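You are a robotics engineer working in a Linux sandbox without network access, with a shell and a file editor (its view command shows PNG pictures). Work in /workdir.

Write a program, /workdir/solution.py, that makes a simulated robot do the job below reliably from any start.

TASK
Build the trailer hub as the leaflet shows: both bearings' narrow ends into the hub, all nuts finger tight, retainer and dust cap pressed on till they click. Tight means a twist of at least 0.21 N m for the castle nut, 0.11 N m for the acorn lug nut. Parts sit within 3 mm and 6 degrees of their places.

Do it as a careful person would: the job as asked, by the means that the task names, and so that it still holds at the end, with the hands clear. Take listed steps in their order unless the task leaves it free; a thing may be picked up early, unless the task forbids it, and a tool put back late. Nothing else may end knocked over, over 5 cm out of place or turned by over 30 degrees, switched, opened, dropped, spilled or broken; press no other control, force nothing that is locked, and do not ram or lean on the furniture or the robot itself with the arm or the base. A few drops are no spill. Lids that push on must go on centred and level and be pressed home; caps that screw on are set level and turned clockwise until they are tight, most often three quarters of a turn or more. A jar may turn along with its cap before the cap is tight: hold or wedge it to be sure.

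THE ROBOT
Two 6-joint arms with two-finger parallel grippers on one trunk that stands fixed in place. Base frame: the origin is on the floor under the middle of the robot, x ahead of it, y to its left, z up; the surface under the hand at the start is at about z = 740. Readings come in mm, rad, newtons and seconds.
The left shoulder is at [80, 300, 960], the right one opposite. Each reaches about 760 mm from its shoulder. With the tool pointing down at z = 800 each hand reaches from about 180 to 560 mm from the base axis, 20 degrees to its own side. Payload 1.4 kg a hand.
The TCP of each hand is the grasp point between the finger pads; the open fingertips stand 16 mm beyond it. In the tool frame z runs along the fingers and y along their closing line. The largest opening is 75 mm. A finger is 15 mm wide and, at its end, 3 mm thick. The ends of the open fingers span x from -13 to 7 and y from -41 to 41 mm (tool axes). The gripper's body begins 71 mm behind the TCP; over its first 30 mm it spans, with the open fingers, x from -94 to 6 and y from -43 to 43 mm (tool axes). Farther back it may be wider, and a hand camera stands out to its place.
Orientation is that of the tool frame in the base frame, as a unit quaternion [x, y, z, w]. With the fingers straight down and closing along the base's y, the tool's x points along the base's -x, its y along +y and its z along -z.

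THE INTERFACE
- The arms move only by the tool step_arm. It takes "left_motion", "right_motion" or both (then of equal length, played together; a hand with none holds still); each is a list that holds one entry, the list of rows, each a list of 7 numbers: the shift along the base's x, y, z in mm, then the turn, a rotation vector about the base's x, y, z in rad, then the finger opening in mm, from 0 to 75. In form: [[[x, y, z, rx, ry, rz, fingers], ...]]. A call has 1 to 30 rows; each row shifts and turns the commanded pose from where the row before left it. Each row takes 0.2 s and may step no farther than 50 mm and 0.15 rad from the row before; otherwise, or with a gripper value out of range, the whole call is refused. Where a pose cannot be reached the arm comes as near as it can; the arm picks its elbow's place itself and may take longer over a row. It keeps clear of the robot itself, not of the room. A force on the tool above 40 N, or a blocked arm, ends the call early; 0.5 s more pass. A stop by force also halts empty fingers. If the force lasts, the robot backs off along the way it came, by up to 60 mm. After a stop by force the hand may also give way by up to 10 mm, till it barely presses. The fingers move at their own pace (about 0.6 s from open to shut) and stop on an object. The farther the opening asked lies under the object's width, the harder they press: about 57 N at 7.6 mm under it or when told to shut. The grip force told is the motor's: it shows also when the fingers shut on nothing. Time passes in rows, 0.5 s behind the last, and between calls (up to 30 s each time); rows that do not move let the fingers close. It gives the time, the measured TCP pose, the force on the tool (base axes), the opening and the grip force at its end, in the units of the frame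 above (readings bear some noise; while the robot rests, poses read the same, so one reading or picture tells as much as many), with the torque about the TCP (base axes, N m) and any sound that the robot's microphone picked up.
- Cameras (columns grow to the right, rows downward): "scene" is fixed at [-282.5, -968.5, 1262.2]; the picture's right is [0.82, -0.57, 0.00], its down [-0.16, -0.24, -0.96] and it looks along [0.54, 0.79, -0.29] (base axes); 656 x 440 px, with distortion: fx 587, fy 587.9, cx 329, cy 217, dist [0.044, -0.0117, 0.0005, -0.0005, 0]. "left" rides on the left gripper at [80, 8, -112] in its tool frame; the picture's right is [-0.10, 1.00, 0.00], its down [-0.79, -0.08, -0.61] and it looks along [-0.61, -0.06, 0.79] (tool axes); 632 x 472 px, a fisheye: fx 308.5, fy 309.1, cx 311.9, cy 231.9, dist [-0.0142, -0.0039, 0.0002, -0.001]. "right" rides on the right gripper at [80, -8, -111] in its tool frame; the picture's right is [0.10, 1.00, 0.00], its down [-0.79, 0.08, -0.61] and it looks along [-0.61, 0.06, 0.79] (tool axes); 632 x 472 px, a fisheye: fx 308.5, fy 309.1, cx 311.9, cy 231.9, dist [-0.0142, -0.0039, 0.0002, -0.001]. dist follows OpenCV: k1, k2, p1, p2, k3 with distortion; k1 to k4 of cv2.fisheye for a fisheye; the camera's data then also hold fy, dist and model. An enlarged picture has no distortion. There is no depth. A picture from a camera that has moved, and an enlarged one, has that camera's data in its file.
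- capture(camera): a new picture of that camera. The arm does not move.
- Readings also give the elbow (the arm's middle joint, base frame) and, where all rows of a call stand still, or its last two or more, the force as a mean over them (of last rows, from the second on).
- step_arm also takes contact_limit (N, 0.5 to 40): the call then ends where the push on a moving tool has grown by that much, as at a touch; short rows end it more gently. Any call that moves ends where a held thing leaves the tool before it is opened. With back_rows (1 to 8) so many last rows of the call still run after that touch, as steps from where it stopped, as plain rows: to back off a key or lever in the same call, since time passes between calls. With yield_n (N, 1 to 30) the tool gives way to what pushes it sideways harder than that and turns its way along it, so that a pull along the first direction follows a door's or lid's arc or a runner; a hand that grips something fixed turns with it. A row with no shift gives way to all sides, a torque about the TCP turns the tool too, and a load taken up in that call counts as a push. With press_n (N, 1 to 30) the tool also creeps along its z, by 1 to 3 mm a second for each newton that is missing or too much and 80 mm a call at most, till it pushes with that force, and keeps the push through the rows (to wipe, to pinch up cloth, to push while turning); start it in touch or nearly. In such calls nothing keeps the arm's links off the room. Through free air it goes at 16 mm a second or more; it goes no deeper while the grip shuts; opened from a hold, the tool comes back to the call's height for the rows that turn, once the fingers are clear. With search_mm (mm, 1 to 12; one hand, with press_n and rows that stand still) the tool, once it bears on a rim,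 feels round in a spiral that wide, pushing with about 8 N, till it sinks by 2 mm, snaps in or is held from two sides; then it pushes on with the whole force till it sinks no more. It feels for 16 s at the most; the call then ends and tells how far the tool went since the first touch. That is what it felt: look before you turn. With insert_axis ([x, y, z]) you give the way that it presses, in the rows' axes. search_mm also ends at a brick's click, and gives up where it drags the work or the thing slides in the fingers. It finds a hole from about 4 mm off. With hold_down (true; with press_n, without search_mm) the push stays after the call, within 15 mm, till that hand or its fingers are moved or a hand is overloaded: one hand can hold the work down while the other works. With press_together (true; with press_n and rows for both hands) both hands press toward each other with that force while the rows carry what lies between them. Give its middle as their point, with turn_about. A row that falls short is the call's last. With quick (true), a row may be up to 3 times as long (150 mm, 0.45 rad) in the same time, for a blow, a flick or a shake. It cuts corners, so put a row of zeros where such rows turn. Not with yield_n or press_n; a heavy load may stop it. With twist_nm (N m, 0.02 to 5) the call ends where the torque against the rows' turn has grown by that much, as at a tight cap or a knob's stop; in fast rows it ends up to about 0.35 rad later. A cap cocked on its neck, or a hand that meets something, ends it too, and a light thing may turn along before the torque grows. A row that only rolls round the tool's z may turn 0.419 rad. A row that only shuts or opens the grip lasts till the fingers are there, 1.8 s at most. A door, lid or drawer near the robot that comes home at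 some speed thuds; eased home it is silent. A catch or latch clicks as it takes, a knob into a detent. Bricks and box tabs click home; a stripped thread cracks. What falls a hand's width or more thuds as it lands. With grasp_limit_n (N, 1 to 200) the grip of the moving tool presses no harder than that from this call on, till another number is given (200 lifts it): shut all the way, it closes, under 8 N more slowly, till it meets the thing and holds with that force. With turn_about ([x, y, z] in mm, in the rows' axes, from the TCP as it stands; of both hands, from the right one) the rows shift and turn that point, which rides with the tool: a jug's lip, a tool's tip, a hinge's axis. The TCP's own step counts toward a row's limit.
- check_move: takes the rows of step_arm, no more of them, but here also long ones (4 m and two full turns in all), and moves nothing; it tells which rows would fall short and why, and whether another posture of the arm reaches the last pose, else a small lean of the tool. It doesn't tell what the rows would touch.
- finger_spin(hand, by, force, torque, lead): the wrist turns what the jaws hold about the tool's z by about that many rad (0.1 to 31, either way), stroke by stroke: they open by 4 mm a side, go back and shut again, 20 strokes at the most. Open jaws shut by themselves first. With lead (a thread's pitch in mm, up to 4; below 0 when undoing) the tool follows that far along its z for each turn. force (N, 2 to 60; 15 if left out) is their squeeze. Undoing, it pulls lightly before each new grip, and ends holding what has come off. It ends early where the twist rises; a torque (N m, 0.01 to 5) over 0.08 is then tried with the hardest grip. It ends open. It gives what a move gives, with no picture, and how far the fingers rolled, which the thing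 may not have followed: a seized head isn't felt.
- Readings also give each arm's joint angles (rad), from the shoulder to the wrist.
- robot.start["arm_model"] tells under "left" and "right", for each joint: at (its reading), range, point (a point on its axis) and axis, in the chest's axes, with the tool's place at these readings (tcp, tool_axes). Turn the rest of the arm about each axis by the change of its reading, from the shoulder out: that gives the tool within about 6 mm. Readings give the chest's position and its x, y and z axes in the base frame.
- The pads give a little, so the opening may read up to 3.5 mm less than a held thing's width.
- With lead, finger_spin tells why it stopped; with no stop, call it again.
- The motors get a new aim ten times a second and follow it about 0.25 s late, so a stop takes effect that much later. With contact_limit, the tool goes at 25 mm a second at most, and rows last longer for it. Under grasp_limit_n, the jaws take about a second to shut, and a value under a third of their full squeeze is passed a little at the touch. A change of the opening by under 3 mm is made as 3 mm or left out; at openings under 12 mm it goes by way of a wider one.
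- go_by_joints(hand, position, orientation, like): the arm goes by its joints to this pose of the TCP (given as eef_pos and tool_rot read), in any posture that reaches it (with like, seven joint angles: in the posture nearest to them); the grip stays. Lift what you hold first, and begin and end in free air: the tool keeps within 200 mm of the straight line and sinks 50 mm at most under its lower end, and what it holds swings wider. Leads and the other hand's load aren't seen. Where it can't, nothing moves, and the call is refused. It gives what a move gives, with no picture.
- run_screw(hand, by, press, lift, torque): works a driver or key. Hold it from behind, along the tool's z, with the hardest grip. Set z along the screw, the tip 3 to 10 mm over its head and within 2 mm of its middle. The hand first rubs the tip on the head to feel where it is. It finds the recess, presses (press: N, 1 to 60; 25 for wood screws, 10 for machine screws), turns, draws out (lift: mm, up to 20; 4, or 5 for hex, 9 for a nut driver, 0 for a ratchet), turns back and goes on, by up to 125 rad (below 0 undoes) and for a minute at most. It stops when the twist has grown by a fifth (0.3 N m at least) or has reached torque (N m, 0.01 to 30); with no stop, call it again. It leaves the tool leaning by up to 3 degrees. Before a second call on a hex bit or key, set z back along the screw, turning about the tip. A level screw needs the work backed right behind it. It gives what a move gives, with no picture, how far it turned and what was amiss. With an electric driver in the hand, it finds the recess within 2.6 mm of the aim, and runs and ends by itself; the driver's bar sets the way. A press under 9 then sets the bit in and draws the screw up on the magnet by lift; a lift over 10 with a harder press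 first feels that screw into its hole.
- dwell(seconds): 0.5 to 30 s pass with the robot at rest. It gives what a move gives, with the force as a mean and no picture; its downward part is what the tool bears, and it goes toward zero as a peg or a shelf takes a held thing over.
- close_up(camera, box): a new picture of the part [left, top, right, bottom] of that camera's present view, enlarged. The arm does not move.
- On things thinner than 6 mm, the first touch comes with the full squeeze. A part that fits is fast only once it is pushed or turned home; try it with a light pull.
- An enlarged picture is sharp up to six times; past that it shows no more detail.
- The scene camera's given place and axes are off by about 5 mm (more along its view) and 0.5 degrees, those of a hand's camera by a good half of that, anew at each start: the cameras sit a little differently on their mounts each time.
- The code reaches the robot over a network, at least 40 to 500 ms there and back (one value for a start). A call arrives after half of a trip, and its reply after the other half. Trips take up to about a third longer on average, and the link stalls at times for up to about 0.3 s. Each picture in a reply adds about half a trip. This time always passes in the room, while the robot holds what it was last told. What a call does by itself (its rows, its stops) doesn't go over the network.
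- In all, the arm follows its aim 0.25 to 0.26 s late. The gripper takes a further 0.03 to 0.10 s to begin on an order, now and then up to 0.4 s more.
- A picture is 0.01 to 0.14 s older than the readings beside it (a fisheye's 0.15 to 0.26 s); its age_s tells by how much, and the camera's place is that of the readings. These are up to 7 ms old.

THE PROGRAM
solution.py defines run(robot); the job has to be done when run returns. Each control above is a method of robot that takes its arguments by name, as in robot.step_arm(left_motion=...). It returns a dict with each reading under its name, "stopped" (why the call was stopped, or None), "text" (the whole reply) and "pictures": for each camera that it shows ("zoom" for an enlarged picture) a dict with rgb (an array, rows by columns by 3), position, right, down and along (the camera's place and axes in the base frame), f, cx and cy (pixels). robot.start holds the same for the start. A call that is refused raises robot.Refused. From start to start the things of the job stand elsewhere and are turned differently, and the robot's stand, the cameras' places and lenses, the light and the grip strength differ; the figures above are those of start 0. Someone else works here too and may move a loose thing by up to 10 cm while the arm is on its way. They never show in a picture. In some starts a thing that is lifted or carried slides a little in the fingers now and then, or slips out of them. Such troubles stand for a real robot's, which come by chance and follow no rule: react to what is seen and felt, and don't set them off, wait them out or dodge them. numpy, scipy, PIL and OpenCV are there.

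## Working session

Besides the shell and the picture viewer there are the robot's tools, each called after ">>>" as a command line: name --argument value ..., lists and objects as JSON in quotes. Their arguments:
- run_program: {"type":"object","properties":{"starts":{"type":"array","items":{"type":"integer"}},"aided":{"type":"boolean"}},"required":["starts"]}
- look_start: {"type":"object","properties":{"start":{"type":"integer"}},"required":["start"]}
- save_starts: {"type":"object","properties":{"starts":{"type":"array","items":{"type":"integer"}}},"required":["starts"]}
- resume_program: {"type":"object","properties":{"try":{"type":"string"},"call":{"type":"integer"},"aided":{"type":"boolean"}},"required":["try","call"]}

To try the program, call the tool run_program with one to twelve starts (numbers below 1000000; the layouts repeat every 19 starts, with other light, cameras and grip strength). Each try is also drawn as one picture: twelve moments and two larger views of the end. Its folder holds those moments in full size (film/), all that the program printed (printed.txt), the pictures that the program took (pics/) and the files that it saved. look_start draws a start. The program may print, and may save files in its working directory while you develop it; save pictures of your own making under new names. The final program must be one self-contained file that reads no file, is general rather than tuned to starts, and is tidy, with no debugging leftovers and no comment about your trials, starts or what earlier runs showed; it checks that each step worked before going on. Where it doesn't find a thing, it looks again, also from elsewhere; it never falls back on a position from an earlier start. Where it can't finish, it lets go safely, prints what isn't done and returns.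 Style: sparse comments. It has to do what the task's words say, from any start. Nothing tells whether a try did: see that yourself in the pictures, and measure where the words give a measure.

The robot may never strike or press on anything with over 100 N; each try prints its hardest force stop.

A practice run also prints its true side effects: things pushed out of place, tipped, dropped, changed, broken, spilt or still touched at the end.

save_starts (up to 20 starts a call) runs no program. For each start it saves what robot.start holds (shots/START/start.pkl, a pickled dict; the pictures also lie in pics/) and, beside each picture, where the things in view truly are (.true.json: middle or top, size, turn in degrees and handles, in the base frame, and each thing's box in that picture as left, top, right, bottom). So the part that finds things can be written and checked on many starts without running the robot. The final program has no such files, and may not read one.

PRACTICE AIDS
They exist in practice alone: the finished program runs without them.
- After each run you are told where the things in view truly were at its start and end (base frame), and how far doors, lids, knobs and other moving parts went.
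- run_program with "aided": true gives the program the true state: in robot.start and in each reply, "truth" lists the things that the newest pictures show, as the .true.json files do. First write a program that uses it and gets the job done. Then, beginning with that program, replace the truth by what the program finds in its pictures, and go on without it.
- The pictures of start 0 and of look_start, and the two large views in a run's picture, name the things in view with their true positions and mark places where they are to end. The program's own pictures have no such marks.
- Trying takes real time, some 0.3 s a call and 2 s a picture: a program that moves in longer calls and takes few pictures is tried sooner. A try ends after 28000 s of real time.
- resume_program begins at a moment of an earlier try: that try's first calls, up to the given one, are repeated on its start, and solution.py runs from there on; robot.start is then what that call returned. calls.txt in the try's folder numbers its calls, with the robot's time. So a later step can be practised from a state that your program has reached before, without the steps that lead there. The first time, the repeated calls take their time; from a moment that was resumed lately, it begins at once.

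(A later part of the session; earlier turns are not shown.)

```bash
cd /workdir && cat src/4_arm.py src/5_room.py
```

```text
# ---------------------------------------------------------------- arms

DOWN = np.diag([-1.0, 1, -1])
PINCH = np.array([1.0, 0, 11])
LOWEST = np.array([-2.58, -1.53, 0.04, -1.53, 0.04, -2.05])
HIGHEST = np.array([3.01, 2.05, 3.05, 1.53, 3.10, 2.05])
STIFFNESS = np.array([75, 75, 75, 20, 10, 10])
FRICTION = np.array([5, 20, 17, 11.5, 10, 9.5]) / 1000
SAG = np.array([0, 2, 3, 0, 0, 0]) / 1000
LINKS = np.array([[0, 0, 0], [20, 0, 0], [0, 0, 264], [245, 0, 60], [74, 0, 0], [0, 0, 0]])
AXES = (2, 1, 1, 1, 2, 0)


class Trouble(Exception):
    """A step did not go as meant and has to be taken up anew."""


def about(axis, a):
    R, i, j = np.zeros(np.shape(a) + (3, 3)), (axis + 1) % 3, (axis + 2) % 3
    R[..., axis, axis], R[..., j, i], R[..., i, j] = 1, np.sin(a), -np.sin(a)
    R[..., i, i] = R[..., j, j] = np.cos(a)
    return R


def shoulder(side):
    return np.array([60, 300 * side, 960.0])


def senses(side):
    return np.array([-side, 1, 1, 1, side, -side])


def frames(side, q):
    """The place and axes of each joint and, last, of the tool; q may hold many postures."""
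    turns = (q - np.array([0, 0, 1, 0, 1, 0]) * np.pi / 2) * senses(side)
    chain = [(shoulder(side), np.eye(3))]
    for k, (link, axis) in enumerate(zip(LINKS, AXES)):
        p, R = chain[-1]
        chain.append((p + R @ link, R @ about(axis, turns[..., k])))
    p, R = chain[-1]
    return chain[1:] + [(p + R @ [166.3, 0, -44], R @ about(1, np.pi / 2))]


def forward(side, q):
    return Pose(*frames(side, q)[-1])


def jacobian(side, q, point):
    joints = frames(side, q)[:6]
    axes = np.array([R[:, axis] * sense for (_, R), axis, sense in zip(joints, AXES, senses(side))])
    return np.hstack([np.cross(axes, point - np.array([p for p, _ in joints])), axes]).T


def inverse(side, pose):
    """The joint angles for a tool pose; out of reach, the elbow's angle falls below its range."""
    w = pose @ [-44, 0, -166.3] - shoulder(side)
    yaw = math.atan2(w[1], w[0])
    M = about(2, -yaw) @ pose.R @ about(1, -np.pi / 2)
    pitch = math.atan2(-M[2, 0], M[0, 0])
    x, z = math.hypot(w[0], w[1]) - 20 - 74 * math.cos(pitch), w[2] + 74 * math.sin(pitch)
    forearm = math.hypot(245, 60)
    cos = (x * x + z * z - 264 ** 2 - forearm ** 2) / (2 * 264 * forearm)
    bend = math.acos(max(cos, -1)) if cos < 1 else -math.acosh(cos)
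    lift = math.atan2(x, z) - math.atan2(forearm * math.sin(bend), 264 + forearm * math.cos(bend))
    elbow = bend + math.atan2(60, 245)
    return np.array([-side * yaw, lift, elbow, pitch - lift - elbow + np.pi / 2,
                     side * math.asin(np.clip(M[1, 0], -1, 1)) + np.pi / 2, -side * math.atan2(-M[1, 2], M[1, 1])])


def ease(q):
    """How far a posture is from the joints' stops, the stretched elbow and the folded wrist."""
    low, high = np.maximum(LOWEST, [-9, -9, 0.42, -9, 0.3, -9]), np.minimum(HIGHEST, [9, 9, 9, 9, 2.84, 9])
    return np.minimum(q - low, high - q).min(-1)


def tool_axes(heading, lean):
    """Pointing down and, by lean, out toward heading; the camera stays behind."""
    return about(2, heading) @ about(1, -lean) @ DOWN


def between(a, b, step=25.0):
    d, r = b.p - a.p, rotvec(b.R @ a.R.T)
    n = int(max(np.linalg.norm(d) / step, np.linalg.norm(r) / 0.12)) + 1
    return [Pose(a.p + t * d, turn(t * r) @ a.R) for t in np.arange(1, n + 1) / n]


def camera_of(data):
    u, _, v = np.linalg.svd(np.array([data["right"], data["down"], data["along"]]).T)
    return Pose(data["position"], u @ v)


class Hand:
    """One arm with its gripper and camera. Its aims lead the joints by as much as friction holds them back."""

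    def __init__(self, robot, name):
        self.robot, self.name, self.side = robot, name, 1 if name == "left" else -1
        self.reply, self.lens = robot.start, robot.start["pictures"][name]
        self.read = np.delete(self.reply[name + "_joint angles"], 2)
        self.offsets, self.load = np.zeros(6), 0.0
        self.mount = self.given = forward(self.side, self.read).inv @ camera_of(self.lens)
        self.aim, self.adrift = self.read, True
        self.opening, self.held, self.hold = 75.0, None, None

    @property
    def q(self):
        return self.read + self.offsets

    @property
    def pose(self):
        return forward(self.side, self.q)

    @property
    def width(self):
        return self.reply[self.name + "_gripper_width"]

    @property
    def force(self):
        return np.array(self.reply[self.name + "_ft_force"])

    def balanced(self, q, force=np.zeros(3), point=PINCH):
        """The aim at which the arm rests at a posture with its load, and bears on a point with a force."""
        tool = forward(self.side, q)
        torque = jacobian(self.side, q, tool @ point)[:3].T @ force
        if self.held:
            torque += jacobian(self.side, q, tool @ self.hold @ (self.held.kind.middle * Z))[2] * self.load
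        return q - self.offsets - SAG + torque / 1000 / STIFFNESS

    def call(self, control, **arguments):
        self.reply = getattr(self.robot, control)(**arguments)
        self.read = np.delete(self.reply[self.name + "_joint angles"], 2)
        return self.reply

    def send(self, aims, **options):
        rows, a = [], forward(self.side, self.aim)
        before = self.read  #dev
        for aim in aims:
            b = forward(self.side, aim)
            d, r = b.p - a.p, rotvec(b.R @ a.R.T)
            n = int(max(np.linalg.norm(d) / 49, np.linalg.norm(r) / 0.148)) + 1
            rows += [[*(d / n).tolist(), *(r / n).tolist(), float(self.opening)]] * n
            a = b
        for k in range(0, len(rows), 30):
            self.call("step_arm", **{self.name + "_motion": [rows[k:k + 30]]}, **options)
            if self.reply["stopped"]:
                self.aim, self.adrift = self.read, True
                raise Trouble(self.reply["stopped"])
        import devtools; devtools.moved(self, before, aims)  #dev
        self.aim = np.array(aims[-1])

    def anchor(self):
        """In free air, make the commanded pose known again."""
        if self.adrift:
            aim = self.balanced(self.q)
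            pose = forward(self.side, aim)
            self.call("go_by_joints", hand=self.name, position=pose.p.tolist(),
                      orientation=Rotation.from_matrix(pose.R).as_quat().tolist(), like=np.insert(aim, 2, 0).tolist())
            self.aim, self.adrift = aim, False

    def follow(self, postures, rest=1, **options):
        last, way, aims = self.q, np.zeros(6), []
        for q in postures:
            moves = abs(q - last) > 0.0015
            way, last = np.where(moves, np.sign(q - last), way), np.where(moves, q, last)
            aims.append(np.clip(self.balanced(q) + way * FRICTION, LOWEST, HIGHEST))
        self.send(aims + aims[-1:] * rest, **options)

    def line(self, goal, step=25.0, **options):
        postures = [inverse(self.side, pose) for pose in between(self.pose, goal, step)]
        if ease(np.array(postures)).min() < -0.1:
            raise Trouble("out of reach")
        self.follow(postures, **options)

    def settle(self, goal, point=PINCH, weights=(1, 1, 0.5), rounds=5):
        """Trim the pose with as few joints as will do, for each that moves stops a little astray."""
        scale, extra = np.array([*weights, 45, 45, 25]), np.zeros(6)
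        for _ in range(rounds):
            pose = self.pose
            miss = scale * np.r_[goal @ point - pose @ point, rotvec(goal.R @ pose.R.T)]
            J = scale[:, None] * jacobian(self.side, self.q, pose @ point)
            best = (miss @ miss - 0.15, np.zeros(6))
            for used in itertools.product((0, 1), repeat=6):
                step = np.linalg.lstsq(J * used, miss, rcond=None)[0]
                scatter = (J * used * (0.0013 + 0.08 * abs(step))) ** 2
                best = min(best, (((miss - J @ step) ** 2).sum() + scatter.sum(), step), key=lambda b: b[0])
            step = best[1]
            log('   settle', miss, step * 1e3)  #dev
            if abs(step).max() < 1e-6:
                return
            q = self.q + step
            self.send([self.balanced(q) + extra + FRICTION * np.tanh(step / 0.002)] * 2)
            extra = np.clip(extra + np.where(abs(step) > 0.002, 0.6 * (q - self.q), 0), -0.012, 0.012)

    def push(self, force, point=PINCH, rest=2, toward=None):
        """Bear on something with a force, at the present pose or on the way to another."""
        q = self.q if toward is None else inverse(self.side, toward)
        J = jacobian(self.side, q, forward(self.side, q) @ point)
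        give = np.linalg.solve(J, np.r_[unit(force), 0, 0, 0])
        self.send([self.balanced(q, force, point) + FRICTION * np.tanh(give / 0.0007)] * rest)

    def drift(self, point):
        """How a point of the tool moves, and the tool turns, for each mm that the shoulder alone lowers it."""
        column = jacobian(self.side, self.q, self.pose @ point)[:, 1]
        return column / -column[2]

    def dip(self, depth, point, force=2.0):
        """Go down by the shoulder alone, so that no other joint strays."""
        joint = np.eye(6)[1]
        step = joint * depth / -jacobian(self.side, self.q, self.pose @ point)[2, 1]
        self.send([self.balanced(self.q + share * step, -force * Z, point) + joint * FRICTION for share in (0.5, 1, 1, 1)])

    def press(self, force, axis=-Z, rows=3, **options):
        """Let the robot itself push along an axis; its commanded pose is not known afterwards."""
        self.call("step_arm", **{self.name + "_motion": [[[0, 0, 0, 0, 0, 0, self.opening]] * rows]}, press_n=force,
                  insert_axis=axis.tolist(), **options)
        log('  press', force, options, self.reply['text'].replace('\n', '|')[:260], self.force)  #dev
        self.aim, self.adrift = self.balanced(self.q), True

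    def relax(self):
        self.send([self.balanced(self.q)])

    def grip(self, opening, squeeze=200):
        self.opening = float(np.clip(opening, 0, 75))
        self.send([self.aim] * 3, grasp_limit_n=squeeze)

    @property
    def eye(self):
        return self.pose @ self.mount

    def look(self, *spots):
        """A picture: the whole view, or enlarged to take in the spots (point, radius)."""
        if spots:
            view, corners = Picture(self.lens, self.eye), []
            for point, radius in spots:
                half = view.f[0] * radius / np.linalg.norm(point - view.pose.p)
                corners += [view.project(point) + half, view.project(point) - half]
            size = np.array(view.rgb.shape[1::-1])
            low = np.clip(np.min(corners, 0), 0, size - 60)
            box = [*low, *np.clip(np.max(corners, 0), low + 60, size)]
        if spots and max(box[2] - box[0], box[3] - box[1]) < 380:
            reply = self.robot.close_up(camera=self.name, box=[int(b) for b in box])
        else:
            reply = self.robot.capture(camera=self.name)
        data = reply["pictures"].get("zoom") or reply["pictures"][self.name]
        self.read = inverse(self.side, camera_of(data) @ self.given.inv)
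        import devtools; devtools.keep(dict(data=data, side=self.side, read=self.read, offsets=self.offsets, mount=(self.mount.p, self.mount.R), width=self.width, truth=reply.get('truth'), t=self.reply['time_s'])); self.truth = reply.get('truth')  #dev
        return Picture(data, self.eye)


# ---------------------------------------------------------------- things and free room

class Kind:
    def __init__(self, name, shape, radius, height, width=None, pinch=6.0, sides=0, grain=0.25):
        self.name, self.shape, self.radius, self.height = name, shape, radius, height
        self.width, self.pinch, self.sides, self.grain = width or 2 * radius, pinch, sides, grain
        self.middle, self.span = height / 2, math.hypot(radius, height / 2)

    def spins(self, pose):
        """The poses that look different when the thing is turned about its axis."""
        return [pose @ Pose(R=about(2, a)) for a in (np.arange(6) * np.pi / 3 / self.sides if self.sides else [0.0])]


def upended(shape, height):
    return [Lathe(np.vstack([piece.a, piece.b[-1:]])[::-1] * [1, -1] + [0, height], faint=(5, 6, 7))
            for piece in shape]


seal = Kind("grease seal", SEAL, 25, 9.6)
inner = Kind("inner bearing", BEARING, 21.5, 14.5, width=41)
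outer = Kind("outer bearing", upended(BEARING, 14.5), 21.5, 14.5, pinch=13)
hub = Kind("hub", HUB, 72, 75, width=57.8, pinch=63, sides=5, grain=0.45)
washer = Kind("washer", WASHER, 18.5, 3, pinch=3)
castle = Kind("castle nut", CASTLE, 16.5, 16.3, width=28.6, pinch=8, sides=6, grain=0.2)
retainer = Kind("retainer", RETAINER, 20, 14.4, pinch=10)
cap = Kind("dust cap", CAP, 27.5, 36, width=49, pinch=20)
lug = Kind("lug nut", LUG, 10.9, 34.3, width=18.9, pinch=20, sides=6, grain=0.2)
stand = Kind("stand", STAND, 96, 149.3, grain=0.5)


class Thing:
    def __init__(self, kind, pose):
        self.kind, self.pose = kind, pose

    @property
    def centre(self):
        return self.pose @ (self.kind.middle * Z)

    def solids(self):
        kind, axis = self.kind, self.pose.axis
        if kind is stand:
            yaw = math.atan2(self.pose.R[1, 0], self.pose.R[0, 0])
            return [solid(self.pose.p, 0, 12, (60, 75), yaw), solid(self.pose.p, 0, 52, (24, 24), yaw),
                    solid(self.pose.p + 45 * Z, 0, 7, (39, 39), yaw), solid(self.pose.p, 23.2, 58),
                    solid(self.pose.p, 19.1, 68), solid(self.pose.p, 12.5, 131), solid(self.pose.p, 9.4, 149.3)]
        if kind is hub:
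            return [solid(self.pose.p, 29, 75), solid(self.pose.p + 44 * Z, 72, 9),
                    *(solid(p - 18 * Z, 6.5, 18) for p in self.pose @ STUDS)]
        level = math.hypot(*axis[:2])
        rise = kind.middle * abs(axis[2]) + kind.radius * level
        if level > 0.8:
            return [solid(self.centre - rise * Z, 0, 2 * rise, (kind.middle, kind.radius), math.atan2(axis[1], axis[0]))]
        return [solid(self.centre - rise * Z, kind.radius + kind.middle * level / 2, 2 * rise)]


def solid(foot, radius, height, half=(0, 0), yaw=0.0):
    """An upright box with rounded corners."""
    return [*foot[:2], math.cos(yaw), math.sin(yaw), *half, radius, foot[2], foot[2] + height]


def gaps(balls, solids):
    """The least room between each set of balls (x, y, z, radius) and the solids or the table."""
    x, y, z, radius = np.moveaxis(balls[..., None].astype(np.float32), -2, 0)
    cx, cy, c, s, a, b, r, z0, z1 = np.array(solids, np.float32).T
    u, v = abs((x - cx) * c + (y - cy) * s) - a, abs((y - cy) * c - (x - cx) * s) - b
    out = np.hypot(u.clip(0), v.clip(0)) + np.maximum(u, v).clip(None, 0) - r
    over = np.maximum(z0 - z, z - z1)
    distance = np.hypot(out.clip(0), over.clip(0)) + np.maximum(out, over).clip(None, 0)
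    return (distance - radius).min((-1, -2))


def gripper_balls(side, opening):
    rows = ((14.8, -6.5, 3, 1.5), (8, -11, 3, 2.2), (0, -17, 4, 2.9), (-12, -26, 4, 4.5), (-27, -38, 4, 6.5),
            (-45, -58, 4, 8.5), (-62, -84, 5, 10))
    return np.array([(x, way * (opening / 2 + r), z, r) for z, back, n, r in rows
                     for x in np.linspace(back, 6.3 - r, n) for way in (1, -1)]
                    + [(x, y, -70, 9) for x in np.linspace(-85, -2, 6) for y in np.linspace(-34, 34, 7)]
                    + [(-44, 0, -112, 34), (-44, 0, -166, 42), (80, 8 * side, -111, 19)]
                    + [(x, 4 * side, -111, 8) for x in (5, 25, 45)])


def part_balls(kind, hold):
    rings = [(29, 0), (29, 30), (72, 48), (50, 48)] if kind is hub else [(kind.radius, 0), (kind.radius, kind.height)]
    points = [(x, y, z) for radius, z in rings for x, y in polygon(radius, 14 if kind is hub else 8)]
    return np.c_[hold @ (points + [(0, 0, 0)]), np.zeros(len(points) + 1)]


def arm_balls(side, postures, tool):
    chain = frames(side, np.atleast_2d(postures))
    (elbow, _), (wrist, _), (p, R) = chain[2], chain[3], chain[-1]
    forearm = elbow[:, None] + np.linspace(0, 1, 6)[:, None] * (wrist - elbow)[:, None]
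    points = np.concatenate([p[:, None] + tool[:, :3] @ R.transpose(0, 2, 1), forearm], 1)
    return np.dstack([points, np.tile(np.r_[tool[:, 3], [45] * 6], (len(points), 1))])


def sweep(corners, step=0.05):
    """Postures along straight joint moves from corner to corner."""
    return np.vstack([np.linspace(a, b, int(abs((b - a) * [2, 2, 2, 1, 1, 1]).max() / step) + 2)[1:]
                      for a, b in zip(corners, corners[1:])])
```

```bash
cd /workdir && cat src/6_job.py src/7_skills.py dev/aid.py dev/devtools.py
```

```text
# ---------------------------------------------------------------- the workplace

class Bench:
    """What is known of the table, and the moves that go by it."""

    def __init__(self, robot):
        self.left, self.right = self.hands = Hand(robot, "left"), Hand(robot, "right")
        self.things, self.mounted, self.stand, self.sightings = [], [], None, []
        self.fixtures = [solid([0, 0, 0], 0, TABLE, (2000, 2000)), solid([0, 0, 0], 0, 900, (150, 420)),
                         solid([0, 0, 0], 70, 1600)]
        self.random = np.random.default_rng(0)
        import devtools; devtools.D.clock = lambda: max(h.reply['time_s'] for h in self.hands)  #dev

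    def solids(self, hand, skip=()):
        other = self.right if hand is self.left else self.left
        balls = arm_balls(other.side, other.q, np.array([(0, 0, -10, 50), (-44, 0, -85, 75), (-44, 0, -166, 45),
                                                         (70, 0, -111, 30)]))[0]
        things = [t for t in self.things + self.mounted + [self.stand] if t and t not in skip and t is not hand.held]
        return (self.fixtures + [s for thing in things for s in thing.solids()]
                + [solid(ball[:3] - ball[3] * Z, ball[3], 2 * ball[3]) for ball in balls])

    def room(self, hand, postures, opening=None, skip=(), laden=True):
        tool = gripper_balls(hand.side, max(hand.opening, hand.width) if opening is None else opening)
        if laden and hand.held:
            tool = np.vstack([tool, part_balls(hand.held.kind, hand.hold)])
        balls, solids = arm_balls(hand.side, postures, tool), np.array(self.solids(hand, skip))
        low, high = (balls[..., :3] - balls[..., 3:]).min((0, 1)), (balls[..., :3] + balls[..., 3:]).max((0, 1))
        size = (np.hypot(solids[:, 4], solids[:, 5]) + solids[:, 6] + 40)[:, None]
        near = ((solids[:, :2] + size > low[:2]) & (solids[:, :2] - size < high[:2])).all(1) & (solids[:, 8] > low[2] - 40)
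        near[0] = True
        return gaps(balls, solids[near]).clip(None, 40)

    def travel(self, hand, goal):
        """Go to a pose by a way that keeps well clear of everything."""
        start, end = hand.q, inverse(hand.side, goal)
        ends = self.room(hand, [start, end]) - 2
        best = None
        for attempt in range(400):
            lifts = [[0, -0.15, -0.1, 0.25, 0, 0] * self.random.uniform(0, 1 + attempt / 20, 6)
                     + self.random.normal(0, min(attempt / 500, 0.3), 6) for _ in range(2)]
            share = self.random.uniform(0, 0.35)
            corners = [start, start + share * (end - start) + lifts[0], end + share * (start - end) + lifts[1], end]
            path = sweep(corners if attempt else [start, end])
            if (best is None or len(path) < len(best)) and ease(path).min() > min(0, ease(start), ease(end)) - 0.01:
                tips = frames(hand.side, path)[-1][0]
                need = np.minimum(*(e + 0.2 * np.linalg.norm(tips - p, axis=1)
                                    for e, p in zip(ends, (hand.pose.p, goal.p)))).clip(None, 30)
                if (self.room(hand, path) >= need).all():
                    best, last = path, min(attempt * 2, attempt + 10) if best is None else last
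            if best is not None and attempt >= last:
                log('  travel', hand.name, goal.p, 'attempts', attempt, 'n', len(best))  #dev
                hand.anchor()
                stride = 1 if hand.held and hand.held.kind is hub else 2
                return hand.follow(best[::-stride][::-1], rest=2)
        raise Trouble("no free way")

    def viewpoint(self, hand, point, distance, slant, heading=None, off=20 * DEGREE):
        """The tool pose that shows a point from a distance, slant away from the vertical."""
        if heading is None:
            heading = math.atan2(*(point - shoulder(hand.side))[1::-1])
        R = tool_axes(heading, slant - off)
        return Pose(point - distance * tool_axes(heading, slant)[:, 2] - R @ hand.mount.p, R)

    def usable(self, hand, pose, room=25):
        q = inverse(hand.side, pose)
        return ease(q) > 0.03 and self.room(hand, q)[0] > room

    def fix_camera(self, hand, pictures):
        """Find where the camera truly sits from the fingertips, which stay put while the table passes."""
        rgb = np.median([picture.rgb for picture in pictures], 0).astype(np.uint8)
        kind = Kind("fingers", fingers(75), 45, 10, grain=0.3)
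        guesses = [Pose(unit(hand.mount.p) * depth) for depth in np.arange(-14, 14.1, 2)]
        pose, score = locate(Picture({**hand.lens, "rgb": rgb}, hand.mount), kind, guesses, 10, (5, 0.002), tries=5)
        log('camera', hand.name, pose.p, score)  #dev
        hand.mount = pose.inv @ hand.mount

    def sight_stand(self, hand, picture, reach=8, others=()):
        depths = np.arange(-reach, reach + 1, 8) * 0.75
        ray = unit(self.stand.centre - picture.pose.p)
        pose, score = locate(picture, stand, [self.stand.pose.shifted(ray * d) for d in depths], reach, (8, 0.04), others)
        if score > 0.3:
            self.sightings.append((hand, hand.read, hand.pose.inv @ pose))
            return pose

    def calibrate(self):
        """Fit the joints' offsets and the stand's place to all sightings of the stand."""
        def place(x):
            return Pose(x[12:15], about(2, x[15]))

        def misfit(x):
            parts = [x[:12] / 0.02, [(x[14] - TABLE) / 0.5]]
            for hand, read, seen in self.sightings:
                pose = forward(hand.side, read + (x[:6] if hand is self.left else x[6:12])) @ seen
                parts += [(pose @ (90 * Z) - place(x) @ (90 * Z)) / 1.5, rotvec(pose.R @ place(x).R.T) / 0.006]
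            return np.concatenate(parts)

        R = self.stand.pose.R
        fit = least_squares(misfit, np.r_[self.left.offsets, self.right.offsets, self.stand.pose.p,
                                          math.atan2(R[1, 0], R[0, 0])], loss="soft_l1", x_scale="jac")
        self.left.offsets, self.right.offsets, self.stand.pose = fit.x[:6], fit.x[6:12], place(fit.x)
        log('calibrate', np.degrees(fit.x[:12]), fit.x[12:15], np.degrees(fit.x[15]), 'rms', np.sqrt((fit.fun[13:].reshape(-1, 6) ** 2).mean(0)))  #dev

    def study_stand(self, hand, count):
        seen = []
        for _ in range(count):
            poses = [self.viewpoint(hand, self.stand.centre, self.random.uniform(230, 330 if hand is self.left else 450),
                                    self.random.uniform(18, 60) * DEGREE, self.random.uniform(-1.8, 1.8))
                     for _ in range(150)]
            poses = [pose for pose in poses if pose.p[2] > 925 and self.usable(hand, pose)][:20]
            if poses:
                goal = max(poses, key=lambda pose: min([np.linalg.norm((inverse(hand.side, pose) - q) * [1, 2, 2, 1, 1, 0.4])
                                                        for q in seen] or [-np.linalg.norm(pose.p - hand.pose.p)]))
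                self.travel(hand, goal)
                picture = hand.look((self.stand.centre, 135))
                if self.sight_stand(hand, picture, 32 if len(seen) < 2 else 16, [(fingers(hand.width), hand.pose)]):
                    seen.append(hand.q)
                    self.calibrate()


# ---------------------------------------------------------------- taking and setting down

def tip_depth(lean):
    return 5.3 * math.cos(lean) + max(6 * math.sin(lean), -9.5 * math.sin(lean))


class Handling(Bench):
    def grasps(self, thing, leans):
        """(lean, tool pose) pairs with the jaws square to the thing's sides."""
        kind, pose = thing.kind, thing.pose
        for lean in leans:
            if kind is lug and pose.axis[2] < 0.6:
                heading = math.atan2(pose.axis[1], pose.axis[0])
                rest = swing(np.array([math.cos(heading), math.sin(heading), 0]), pose.axis)
                axes, point = [rest @ tool_axes(heading + a, lean) for a in (0, np.pi)], pose @ (kind.pinch * Z)
            else:
                step = 60 if kind.sides == 6 else 20
                axes = [pose.R @ tool_axes(a * DEGREE, lean) for a in range(0, 360, step)]
                point = pose @ (max(kind.pinch, tip_depth(lean) + 2 if kind is not washer else 0) * Z)
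            for R in axes:
                yield lean, Pose(point - R @ PINCH, R)

    def rate_grasp(self, hand, thing, tool, gape):
        postures = np.array([inverse(hand.side, tool.shifted(h * Z)) for h in (0, 12, 25, 45)])
        if ease(postures).min() < 0.03:
            return None
        room = self.room(hand, postures, thing.kind.width + gape, skip=[thing], laden=False)
        return room

    def see(self, hand, thing, picture, reach=8):
        others = [(fingers(hand.width), hand.pose)]
        ray = unit(thing.centre - picture.pose.p)
        guesses = [g.shifted(ray * d) for g in thing.kind.spins(thing.pose) for d in (0, -8, 8)]
        pose, score = locate(picture, thing.kind, guesses, reach, (4, 0.06), others)
        log('  see', thing.kind.name, pose.p - thing.pose.p, 'z', pose.p[2], 'tilt', angle(pose.axis, Z) / DEGREE, score)  #dev
        return pose if score > 0.3 else None

    def feel(self, hand, picture):
        """Measure anew how the held thing sits in the fingers."""
        kind = hand.held.kind
        if kind is seal and hand.width < 45:
            squash = hand.width / 50
            kind = Kind(kind.name, [Squashed(SEAL[0], (1.3 - 0.3 * squash, squash, 1))], 27, kind.height)
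            across = unit(np.cross(hand.hold.axis, np.cross(Y, hand.hold.axis)))
            hand.hold = Pose(hand.hold.p, np.c_[np.cross(across, hand.hold.axis), across, hand.hold.axis])
        guess = hand.pose @ hand.hold
        pose, score = locate(picture, kind, kind.spins(guess) if kind is hub else [guess], 5, (3, 0.08), [(fingers(hand.width), hand.pose)])
        hold = hand.pose.inv @ pose
        log('  feel', kind.name, hold.p - hand.hold.p, rotvec(swing(hand.hold.axis, hold.axis)) / DEGREE, score, 'w', hand.width)  #dev
        if score < 0.27:
            raise Trouble("lost " + kind.name)
        hand.hold = hold

    def take(self, hand, thing, tool, gape=16, squeeze=200):
        kind = thing.kind
        hold = tool.inv @ thing.pose
        hand.opening = min(75, kind.width + gape)
        self.travel(hand, tool.shifted(45 * Z))
        for height, reach in ((45, 20), (14, 6)):
            if height < 45:
                hand.line(tool.shifted(height * Z), rest=2)
            pose = self.see(hand, thing, hand.look((thing.centre, kind.span + reach + 12)), reach)
            if pose is None:
                raise Trouble("lost " + kind.name)
            if not kind.sides:
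                pose = Pose(pose.p, swing(thing.pose.axis, pose.axis) @ thing.pose.R)
            else:
                pose = min((pose @ Pose(R=about(2, 2 * np.pi * k / kind.sides)) for k in range(kind.sides)), key=lambda p: angle(p.R[:, 0], thing.pose.R[:, 0]))
            thing.pose = pose
            tool = pose @ hold.inv
        hand.line(tool.shifted(2 * Z), step=6, rest=2)
        hand.settle(tool, weights=(1, 1, 1), rounds=3)
        before = hand.pose
        hand.grip(34 if kind is seal else 0, squeeze)
        hand.held, hand.hold = thing, hand.pose.inv @ thing.pose
        log('  gripped', kind.name, 'w', hand.width, hand.reply[hand.name + '_gripper_force'], 'miss', before.inv @ tool.p, 'moved', before.inv @ hand.pose.p)  #dev
        hand.line(hand.pose.shifted(40 * Z), step=12, rest=2)
        log('  lifted w', hand.width, hand.force)  #dev

    def placings(self, hand, hold, base, heights, kind):
        """Tool poses that set a held thing on an axis, each with its postures at these heights."""
        for heading in np.arange(0, 360, 10) * DEGREE:
            part = base @ Pose(R=about(2, heading))
            postures = np.array([inverse(hand.side, part @ Pose(h * Z) @ hold.inv) for h in heights])
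            if ease(postures).min() > 0.05:
                yield part, postures

    def align(self, hand, sight, spot, height, tolerance=0.5, gap=0):
        for _ in range(5):
            kind = hand.held.kind
            picture = hand.look((hand.pose @ hand.hold @ (kind.middle * Z), kind.span + 10), spot)
            self.feel(hand, picture)
            part = hand.pose @ hand.hold
            target = sight(picture, [(fingers(hand.width), hand.pose), (kind.shape, part)])
            place = target @ (height * Z) - gap * hand.drift(hand.hold.p)[:3]
            miss, tilt = part.p - place, angle(part.axis, target.axis)
            log('  align', miss, tilt / DEGREE)  #dev
            if np.linalg.norm(miss[:2]) < tolerance and abs(miss[2]) < 1.5 and tilt < 1.3 * DEGREE:
                break
            goal = Pose(place, swing(part.axis, target.axis) @ part.R) @ hand.hold.inv
            near = np.linalg.norm(miss) < 3 and tilt < 2 * DEGREE
            if not near:
                hand.line(goal, step=10, rest=2)
            hand.settle(goal, hand.hold.p)
        return target

    def lower(self, hand, target, height, step=4):
        part = hand.pose @ hand.hold
        goal = Pose(target @ (height * Z), part.R) @ hand.hold.inv
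        hand.line(goal, step=step, rest=2)
        now = target.inv @ (hand.pose @ hand.hold.p)
        log('  lower to', height, 'at', now, 'F', hand.force, 'w', hand.width, hand.reply.get('sound'), [l for l in hand.reply['text'].split('\n') if 'sound' in l or 'micro' in l])  #dev
        return now[2]


from lib import *
import lib
STANDS=[(445,97),(505,150),(400,250),(445,150),(500,300),(490,310),(480,275),(510,215),(455,285),(535,145),(430,280),(450,140),(500,210),(440,100),(435,150),(455,100),(500,150),(490,220),(440,260)]
import pickle,os,re
def layout(): return int(re.search(r'start(\d+)',os.getcwd()).group(1))%19
def kind_of(t):
    n=t['name']
    if 'bearing' in n: return outer if t['tilt']>120 else inner
    return {'hub grease seal':seal,'alloy wheel hub':hub,'spindle washer':washer,'castle nut':castle,'nut retainer':retainer,'hub dust cap':cap,'acorn lug nut':lug}.get(n)
def from_truth(B,T):
    for t in T:
        k=kind_of(t)
        if k is None: continue
        R=about(2,t['yaw']*DEGREE)
        B.things.append(Thing(k,Pose(np.array(t['centre'])-R@[0,0,k.middle],R)))
def tell(reply,*names):
    for t in reply.get('truth') or []:
        if any(n in t['name'] for n in names): log('   truth',t['name'],t['centre'],'yaw',t['yaw'],'tilt',t['tilt'],t['foot_top_z'])
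def state(B):
    return dict(hands=[dict(offsets=h.offsets,load=h.load,mount=(h.mount.p,h.mount.R),given=(h.given.p,h.given.R),aim=h.aim,adrift=h.adrift,opening=h.opening,held=B.things.index(h.held) if h.held else None,hold=(h.hold.p,h.hold.R) if h.hold else None,lens=h.lens) for h in B.hands],
      things=[(t.kind.name,t.pose.p,t.pose.R) for t in B.things],mounted=[(t.kind.name,t.pose.p,t.pose.R) for t in B.mounted],stand=(B.stand.pose.p,B.stand.pose.R),
      sightings=[(h.name,r,s.p,s.R) for h,r,s in B.sightings],fixtures=B.fixtures)
class Counter:
    def __init__(s,robot): s.r=robot; s.n=0; s.start=robot.start; s.Refused=robot.Refused
    def __getattr__(s,k):
        def f(**kw): s.n+=1; return getattr(s.r,k)(**kw)
        return f
def save(B,name):
    pickle.dump(state(B),open(name+'.state','wb')); log('SAVED',name,'after call',B.left.robot.n)
def restore(robot,f,cls):
    S=pickle.load(open(f,'rb')); K={k.name:k for k in vars(lib).values() if isinstance(k,Kind)}
    robot.start['pictures']=dict(left=S['hands'][0]['lens'],right=S['hands'][1]['lens'])
    B=cls(robot)
    B.things=[Thing(K[n],Pose(p,R)) for n,p,R in S['things']]; B.mounted=[Thing(K[n],Pose(p,R)) for n,p,R in S['mounted']]; B.stand=Thing(stand,Pose(*S['stand']))
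    B.sightings=[(getattr(B,n),r,Pose(p,R)) for n,r,p,R in S['sightings']]; B.fixtures=S['fixtures']
    for h,s in zip(B.hands,S['hands']):
        h.offsets,h.load,h.mount,h.aim,h.adrift,h.opening=s['offsets'],s.get('load',0),Pose(*s['mount']),s['aim'],s['adrift'] or s['held'] is None,s['opening']
        h.given=Pose(*s['given'])
        h.held=None if s['held'] is None else B.things[s['held']]; h.hold=Pose(*s['hold']) if s['hold'] else None
    return B
def choose(B,h,thing,heights,leans,base=None,want=10,gape=16):
    best=None; base=base or B.stand.pose
    for lean,tool in B.grasps(thing,np.array(leans)*DEGREE):
        room=B.rate_grasp(h,thing,tool,gape)
        if room is None or room.min()<0.3: continue
        hold=tool.inv@thing.pose
        pl=list(B.placings(h,hold,base,heights,thing.kind))
        if not pl: continue
        q=inverse(h.side,tool)
        cost=abs(lean/DEGREE-want)/10+abs(q[5])*.5-min(ease(q),.4)*3-min(room[1:].min(),10)*.1
        if best is None or cost<best[0]: best=cost,lean,tool,room
    log('choose',thing.kind.name,best and (best[1]/DEGREE,best[3],inverse(h.side,best[2])))
    return best[2]
def bring(B,h,heights,base=None):
    base=base or B.stand.pose
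    pl=[(min(ease(qs).min(),.4)*3-abs(qs[0][5])*.3,part,qs) for part,qs in B.placings(h,h.hold,base,heights,h.held.kind) if B.room(h,qs,opening=h.held.kind.width-2,laden=False).min()>1]
    _,part,qs=max(pl,key=lambda a:a[0]); log('bring',qs[0],B.room(h,qs,laden=False))
    B.travel(h,forward(h.side,qs[0]))
def release(B,h,up):
    t=h.held; t.pose=h.pose@h.hold
    h.grip(h.width+9); h.held=None; B.things.remove(t); B.mounted.append(t); log('released',h.reply['text'][-200:].replace('\n','|') if 'sound' in h.reply['text'] else '')
    h.line(h.pose.shifted(up*Z),step=12)
    return t
def find(B,kind): return [t for t in B.things if t.kind is kind][0]
def standsight(B,h):
    def f(picture,others):
        p=B.sight_stand(h,picture,6,others+[(t.kind.shape,t.pose) for t in B.mounted])
        log('  stand',None if p is None else p@(140*Z)-B.stand.pose@(140*Z))
        return p or B.stand.pose
    return f
def hubsight(B,h):
    def f(picture,others):
        t=[t for t in B.mounted if t.kind is hub][0]
        p,s=locate(picture,hub,[t.pose.shifted(unit(t.centre-picture.pose.p)*d) for d in (0,-4,4)],6,(6,.04),others+[(STAND[4:5],B.stand.pose)]+[(m.kind.shape,m.pose) for m in B.mounted[3:]])
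        log('  hub',p@(90*Z)-t.pose@(90*Z),s); B.hubpose=p
        return Pose(p@(-57.5*Z),swing(Z,p.axis))
    return f
def at(h,T,name=''):
    p=h.pose@h.hold; log('  at',name,T.inv@p.p,np.degrees(rotvec(swing(T.axis,p.axis)))[:2],'F',h.force,'w',h.width,[l for l in h.reply['text'].split('\n') if not re.match('time_s|left_|right_|chest|left joints|truth',l)])
def enter(B,h,sight,spot,mouth,depth,gap=3,tol=1.,need=None):
    T=B.align(h,sight,spot,mouth,tol,gap); pt=h.hold.p; need=need or depth-1.5
    h.dip(gap+depth+1,pt); at(h,T,'dip')
    x=unit(h.pose.R[:,0]*[1,1,0]); y=np.cross(Z,x)
    for d in (-x,x,y,-y,-x,x):
        if (T.inv@(h.pose@pt))[2]<mouth-need: break
        z=(T.inv@(h.pose@pt))[2]
        q=h.q.copy(); J=jacobian(h.side,q,h.pose@pt); q[1]+=(z-mouth+depth)/-J[2,1]*.5
        aim=h.balanced(q,-3*Z,pt); aim[1]+=FRICTION[1]
        tq=J[:3].T@d*2.5/1000/STIFFNESS; aim[3:5]+=(tq+FRICTION*np.tanh(tq/.008))[3:5]
        h.send([(h.aim+aim)/2,aim,aim]); at(h,T,'scrub')
    h.relax()
    p=h.look((h.pose@pt,45),spot); B.feel(h,p); T=sight(p,[(fingers(h.width),h.pose),(h.held.kind.shape,h.pose@h.hold)]); at(h,T,'seen')
    return T
import numpy as np, cv2, os, pickle, time
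np.set_printoptions(precision=2, suppress=True, linewidth=220)
class D: n=0; on=True; clock=lambda: 0; sink=None; raw=0; keep=True
def fmt(a): return '%.2f'%a if isinstance(a,(float,np.floating)) else a
def log(*a):
    if D.on:
        with open('log.txt','a') as f: print('%6.1f'%D.clock(),*map(fmt,a),file=f)
def overlay(patch,items,label='',size=340):
    import lib
    scale=size/patch.rgb.shape[0]
    im=cv2.resize(patch.rgb[:,:,::-1].copy(),(size,size),interpolation=cv2.INTER_CUBIC if scale>1 else cv2.INTER_AREA)
    im=(255*(im/255.)**0.75).astype(np.uint8)
    for it in items:
        shape,pose=it[:2]; others=it[2] if len(it)>2 else ()
        P,T=lib.outline_of(shape,pose,patch.pose.p,others)
        if not len(P): continue
        uv,n,_=patch.project(pose@P,T@pose.R.T)
        for (u,v),(a,b) in zip((uv+.5)*scale-.5,n):
            cv2.line(im,(int((u-b)*16),int((v+a)*16)),(int((u+b)*16),int((v-a)*16)),(0,0,255),1,cv2.LINE_AA,4)
    cv2.putText(im,label,(3,14),0,0.45,(0,255,255),1)
    return im
def trace(name,patch,items,score=0):
    if not D.on and D.sink is None: return
    D.n+=1
    im=overlay(patch,items,'%d %s %.2f t%.0f'%(D.n,name,score,D.clock()))
    if D.sink is not None: D.sink.append(im)
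    else:
        os.makedirs('tr',exist_ok=True); cv2.imwrite('tr/%03d_%s.jpg'%(D.n,name.replace(' ','')),im)
def keep(obj):
    if D.on and D.keep:
        os.makedirs('raw',exist_ok=True); D.raw+=1; pickle.dump(obj,open('raw/%03d.pkl'%D.raw,'wb'))
def sheet(ims,cols,f='/tmp/m.png',size=None):
    if size: ims=[cv2.resize(i,(size,int(size*i.shape[0]/i.shape[1])),interpolation=cv2.INTER_AREA) for i in ims]
    h=max(i.shape[0] for i in ims); w=max(i.shape[1] for i in ims)
    M=np.zeros(((len(ims)+cols-1)//cols*h,cols*w,3),np.uint8)
    for k,i in enumerate(ims): M[k//cols*h:k//cols*h+i.shape[0],k%cols*w:k%cols*w+i.shape[1]]=i
    cv2.imwrite(f,M)
def moved(h,before,aims):
    if D.on:
        with open('moves.pkl','ab') as f: pickle.dump(dict(side=h.side,t=h.reply['time_s'],before=before,aim0=h.aim,aims=np.array(aims),read=h.read,held=h.held and h.held.kind.name,adrift=h.adrift,force=h.force),f)
```

```bash
cd /workdir && cat dev/x6.py dev/x8.py dev/x2.py; cat m.sh raw.sh build.py; ls runs | tr '\n' ' '
```

```text
from aid import *
def run(robot):
    robot=Counter(robot); B=restore(robot,'/workdir/runs/024_start2/hubon.state',Handling); h=B.left
    spot=(B.stand.pose@(110*Z),85); sight=hubsight(B,h)
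    for t in B.things:
        if t.pose.p[1]<0: t.pose=t.pose.shifted([-8,-14,7])
    t=find(B,outer); t.kind.pinch=12; B.take(h,t,choose(B,h,t,[162,118],[10,20,30],want=15))
    bring(B,h,[162,130]); T=B.align(h,sight,spot,149,2.5,4); B.lower(h,T,135,6)
    T=enter(B,h,sight,spot,131,4.5,need=3.5); tell(vars(h),'bearing')
    release(B,h,50).pose=T@Pose(117.7*Z); h.look((T@(135*Z),55)); tell(vars(h),'bearing','wheel hub')
    save(B,'outeron')
    t=find(B,washer); B.take(h,t,choose(B,h,t,[162,133],[20,30],want=20))
    bring(B,h,[162,142]); T=enter(B,h,sight,spot,149,7); tell(vars(h),'washer'); B.lower(h,T,137)
    release(B,h,50).pose=T@Pose(132.2*Z); h.look((T@(135*Z),55)); tell(vars(h),'washer')
    save(B,'washeron')
    t=find(B,castle); B.take(h,t,choose(B,h,t,[162,135],[0,10,20,30],want=0))
    bring(B,h,[162,142]); 
    save(B,'castleabove')
    T=enter(B,h,sight,spot,149,5); tell(vars(h),'castle')
    h.look((T@(145*Z),45))
    h.call('finger_spin',hand='left',by=12,force=15,torque=0.3,lead=1.5); at(h,T); tell(h.reply,'castle')
    h.look((T@(145*Z),45))
from aid import *
import devtools
def collect(B,h,targets,n,out):
    for t in targets:
        seen=[]
        for k in range(n):
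            poses=[B.viewpoint(h,t.centre,B.random.uniform(140,190)+(60 if t.kind in (stand,hub) else 0),B.random.uniform(22,55)*DEGREE,B.random.uniform(-2.4,2.4),off=B.random.uniform(25,38)*DEGREE) for _ in range(300)]
            poses=[p for p in poses if B.usable(h,p,14)][:40]
            if not poses: continue
            g=max(poses,key=lambda p:min([angle((p@h.mount.p)-t.centre,s) for s in seen] or [0]))
            seen.append(g@h.mount.p-t.centre); B.travel(h,g)
            view=Picture(h.lens,h.eye); pics=[]
            for o in [t]+[o for o in [B.stand]+targets if o is not t]:
                uv=view.project(o.centre)
                if np.linalg.norm(o.centre-h.eye.p)<330 and 60<uv[0]<570 and 40<uv[1]<330 and not (o in B.mounted and o.kind is not hub and o is not t):
                    p=h.look((o.centre,o.kind.span+12)); pics.append((o.kind.name,dict(vars(p),pose=None)))
            out.append(dict(eye=(h.eye.p,h.eye.R),tool=(h.pose.p,h.pose.R),w=h.width,pics=pics))
def run(robot):
    devtools.D.keep=False
    robot=Counter(robot); B=restore(robot,STATE,Handling); h=B.left; out=[]; h.opening=75
    if not B.mounted:
        near=lambda x,y:min(B.things,key=lambda t:np.hypot(t.pose.p[0]-x,t.pose.p[1]-y))
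        T=[B.stand,find(B,castle),near(307,225),find(B,cap),find(B,seal)]
        collect(B,h,T,6,out)
    else:
        B.mounted[-1].pose=B.stand.pose@Pose(132*Z); collect(B,h,[B.mounted[2],B.mounted[-1]],6,out)
    pickle.dump((state(B)|dict(hands=None),out),open('views.pkl','wb'))
STATE='/workdir/runs/011_start2/calibrated.state'
from aid import *
def run(robot):
    robot=Counter(robot); B=restore(robot,'/workdir/runs/011_start2/calibrated.state',Handling); h=B.left
    spot=(B.stand.centre,110); sight=standsight(B,h)
    t=find(B,seal); B.take(h,t,choose(B,h,t,[162,100,58],[-15],want=0))
    bring(B,h,[162,100,58]); hold=h.hold; tell(h.reply,'seal')
    T=sight(h.look(spot),[(fingers(h.width),h.pose)])
    B.lower(h,T,120,10); B.lower(h,T,80,10); tell(h.reply,'seal')
    T=B.align(h,sight,(B.stand.pose@(60*Z),65),71); tell(vars(h),'seal'); log('grip',h.reply['left_gripper_force'])
    save(B,'sealabove')
    B.lower(h,T,64); tell(h.reply,'seal'); B.lower(h,T,54); h.look((B.stand.pose@(65*Z),45)); tell(vars(h),'seal'); 
    h.relax(); h.grip(60); t.pose=B.stand.pose@Pose(57.5*Z); h.held=None; B.things.remove(t); B.mounted.append(t); tell(h.reply,'seal')
    h.line(h.pose.shifted(20*Z)); h.look((B.stand.pose@(65*Z),45)); h.line(h.pose.shifted(80*Z)); tell(vars(h),'seal')
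    save(B,'seal')
    t=find(B,inner); B.take(h,t,choose(B,h,t,[162,100,72],[0,10,20,30],want=0))
    bring(B,h,[162,100,78]); T=B.align(h,sight,spot,154,2); B.lower(h,T,135); T=B.align(h,sight,spot,134)
    for z,s in ((124,4),(74,10)): B.lower(h,T,z,s); tell(h.reply,'bearing','seal')
    release(B,h,90); h.look(spot); tell(vars(h),'bearing','seal')
    save(B,'inner')
    t=find(B,hub); h.load=7; B.take(h,t,choose(B,h,t,[160,100,57],[10,20],want=10))
    h.settle(h.pose); log(h.aim-h.read)
    B.feel(h,h.look((h.pose@h.hold@(50*Z),90)))
    save(B,'hub')
    bring(B,h,[165,100,57]); h.look(); tell(h.reply,'wheel hub')
#!/bin/bash
# m.sh run cols size [first last]
python3 - "$@" <<'P'
import sys,glob,cv2; sys.path.insert(0,'/workdir/dev')
from devtools import sheet
r=glob.glob('/workdir/runs/'+sys.argv[1]+'*')[0]; fs=sorted(glob.glob(r+'/tr/*.jpg'))
if len(sys.argv)>5: fs=[f for f in fs if int(sys.argv[4])<=int(f.split('/')[-1][:3])<=int(sys.argv[5])]
elif len(sys.argv)>4: fs=[f for f in fs if any(k in f.split('/')[-1] for k in sys.argv[4].split(','))]
sheet([cv2.imread(f) for f in fs],int(sys.argv[2]),size=int(sys.argv[3]))
P
#!/bin/bash
# raw.sh run cols size n n n
python3 - "$@" <<'P'
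import sys,glob,cv2,pickle,numpy as np; sys.path.insert(0,'/workdir/dev')
from devtools import sheet
r=glob.glob('/workdir/runs/'+sys.argv[1]+'*')[0]; fs=sorted(glob.glob(r+'/raw/*.pkl'))
if len(sys.argv)>4: fs=[fs[int(k)-(int(k)>0)] for k in sys.argv[4:]]
ims=[]
for f in fs:
    d=pickle.load(open(f,'rb')); im=(255*(d['data']['rgb'][:,:,::-1]/255.)**.75).astype(np.uint8).copy(); cv2.putText(im,'%s t%.0f'%(f[-7:-4],d['t']),(5,25),0,0.8,(0,255,255),2); ims.append(im)
sheet(ims,int(sys.argv[2]),size=int(sys.argv[3]))
P
import sys,glob,re
src=''.join(open(f).read() for f in sorted(glob.glob('/workdir/src/*.py')))
open('/workdir/dev/lib.py','w').write(src)
if len(sys.argv)>1 and sys.argv[1]=='final':
    out=''.join(l for l in src.splitlines(True) if not l.rstrip().endswith('#dev'))
    open('/workdir/solution.py','w').write(out.rstrip()+'\n')
elif len(sys.argv)>1:
    import shutil,time,os
    d='/workdir/dev/snap/%d'%time.time(); os.makedirs(d,exist_ok=True); open(d+'/lib.py','w').write(src)
    open('/workdir/solution.py','w').write("import sys; sys.path[:0]=['%s','/workdir/dev']\nfrom lib import *\nfrom devtools import *\n"%d+open(sys.argv[1]).read())
002_start0 003_start0 004_start0 005_start0 005_start5 006_start0 007_start1 007_start2 008_start0 008_start1 009_start0 009_start1 009_start3 009_start5 010_start13 010_start2 011_start2 012_start2 013_start2 014_start2 015_start2 016_start2 017_start2 018_start2 019_start2 020_start2 021_start2 022_start2 023_start2 024_start2 025_start2 026_start2 027_start2 028_start2 029_start2 030_start2 031_start2 032_start2 033_start2 
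```

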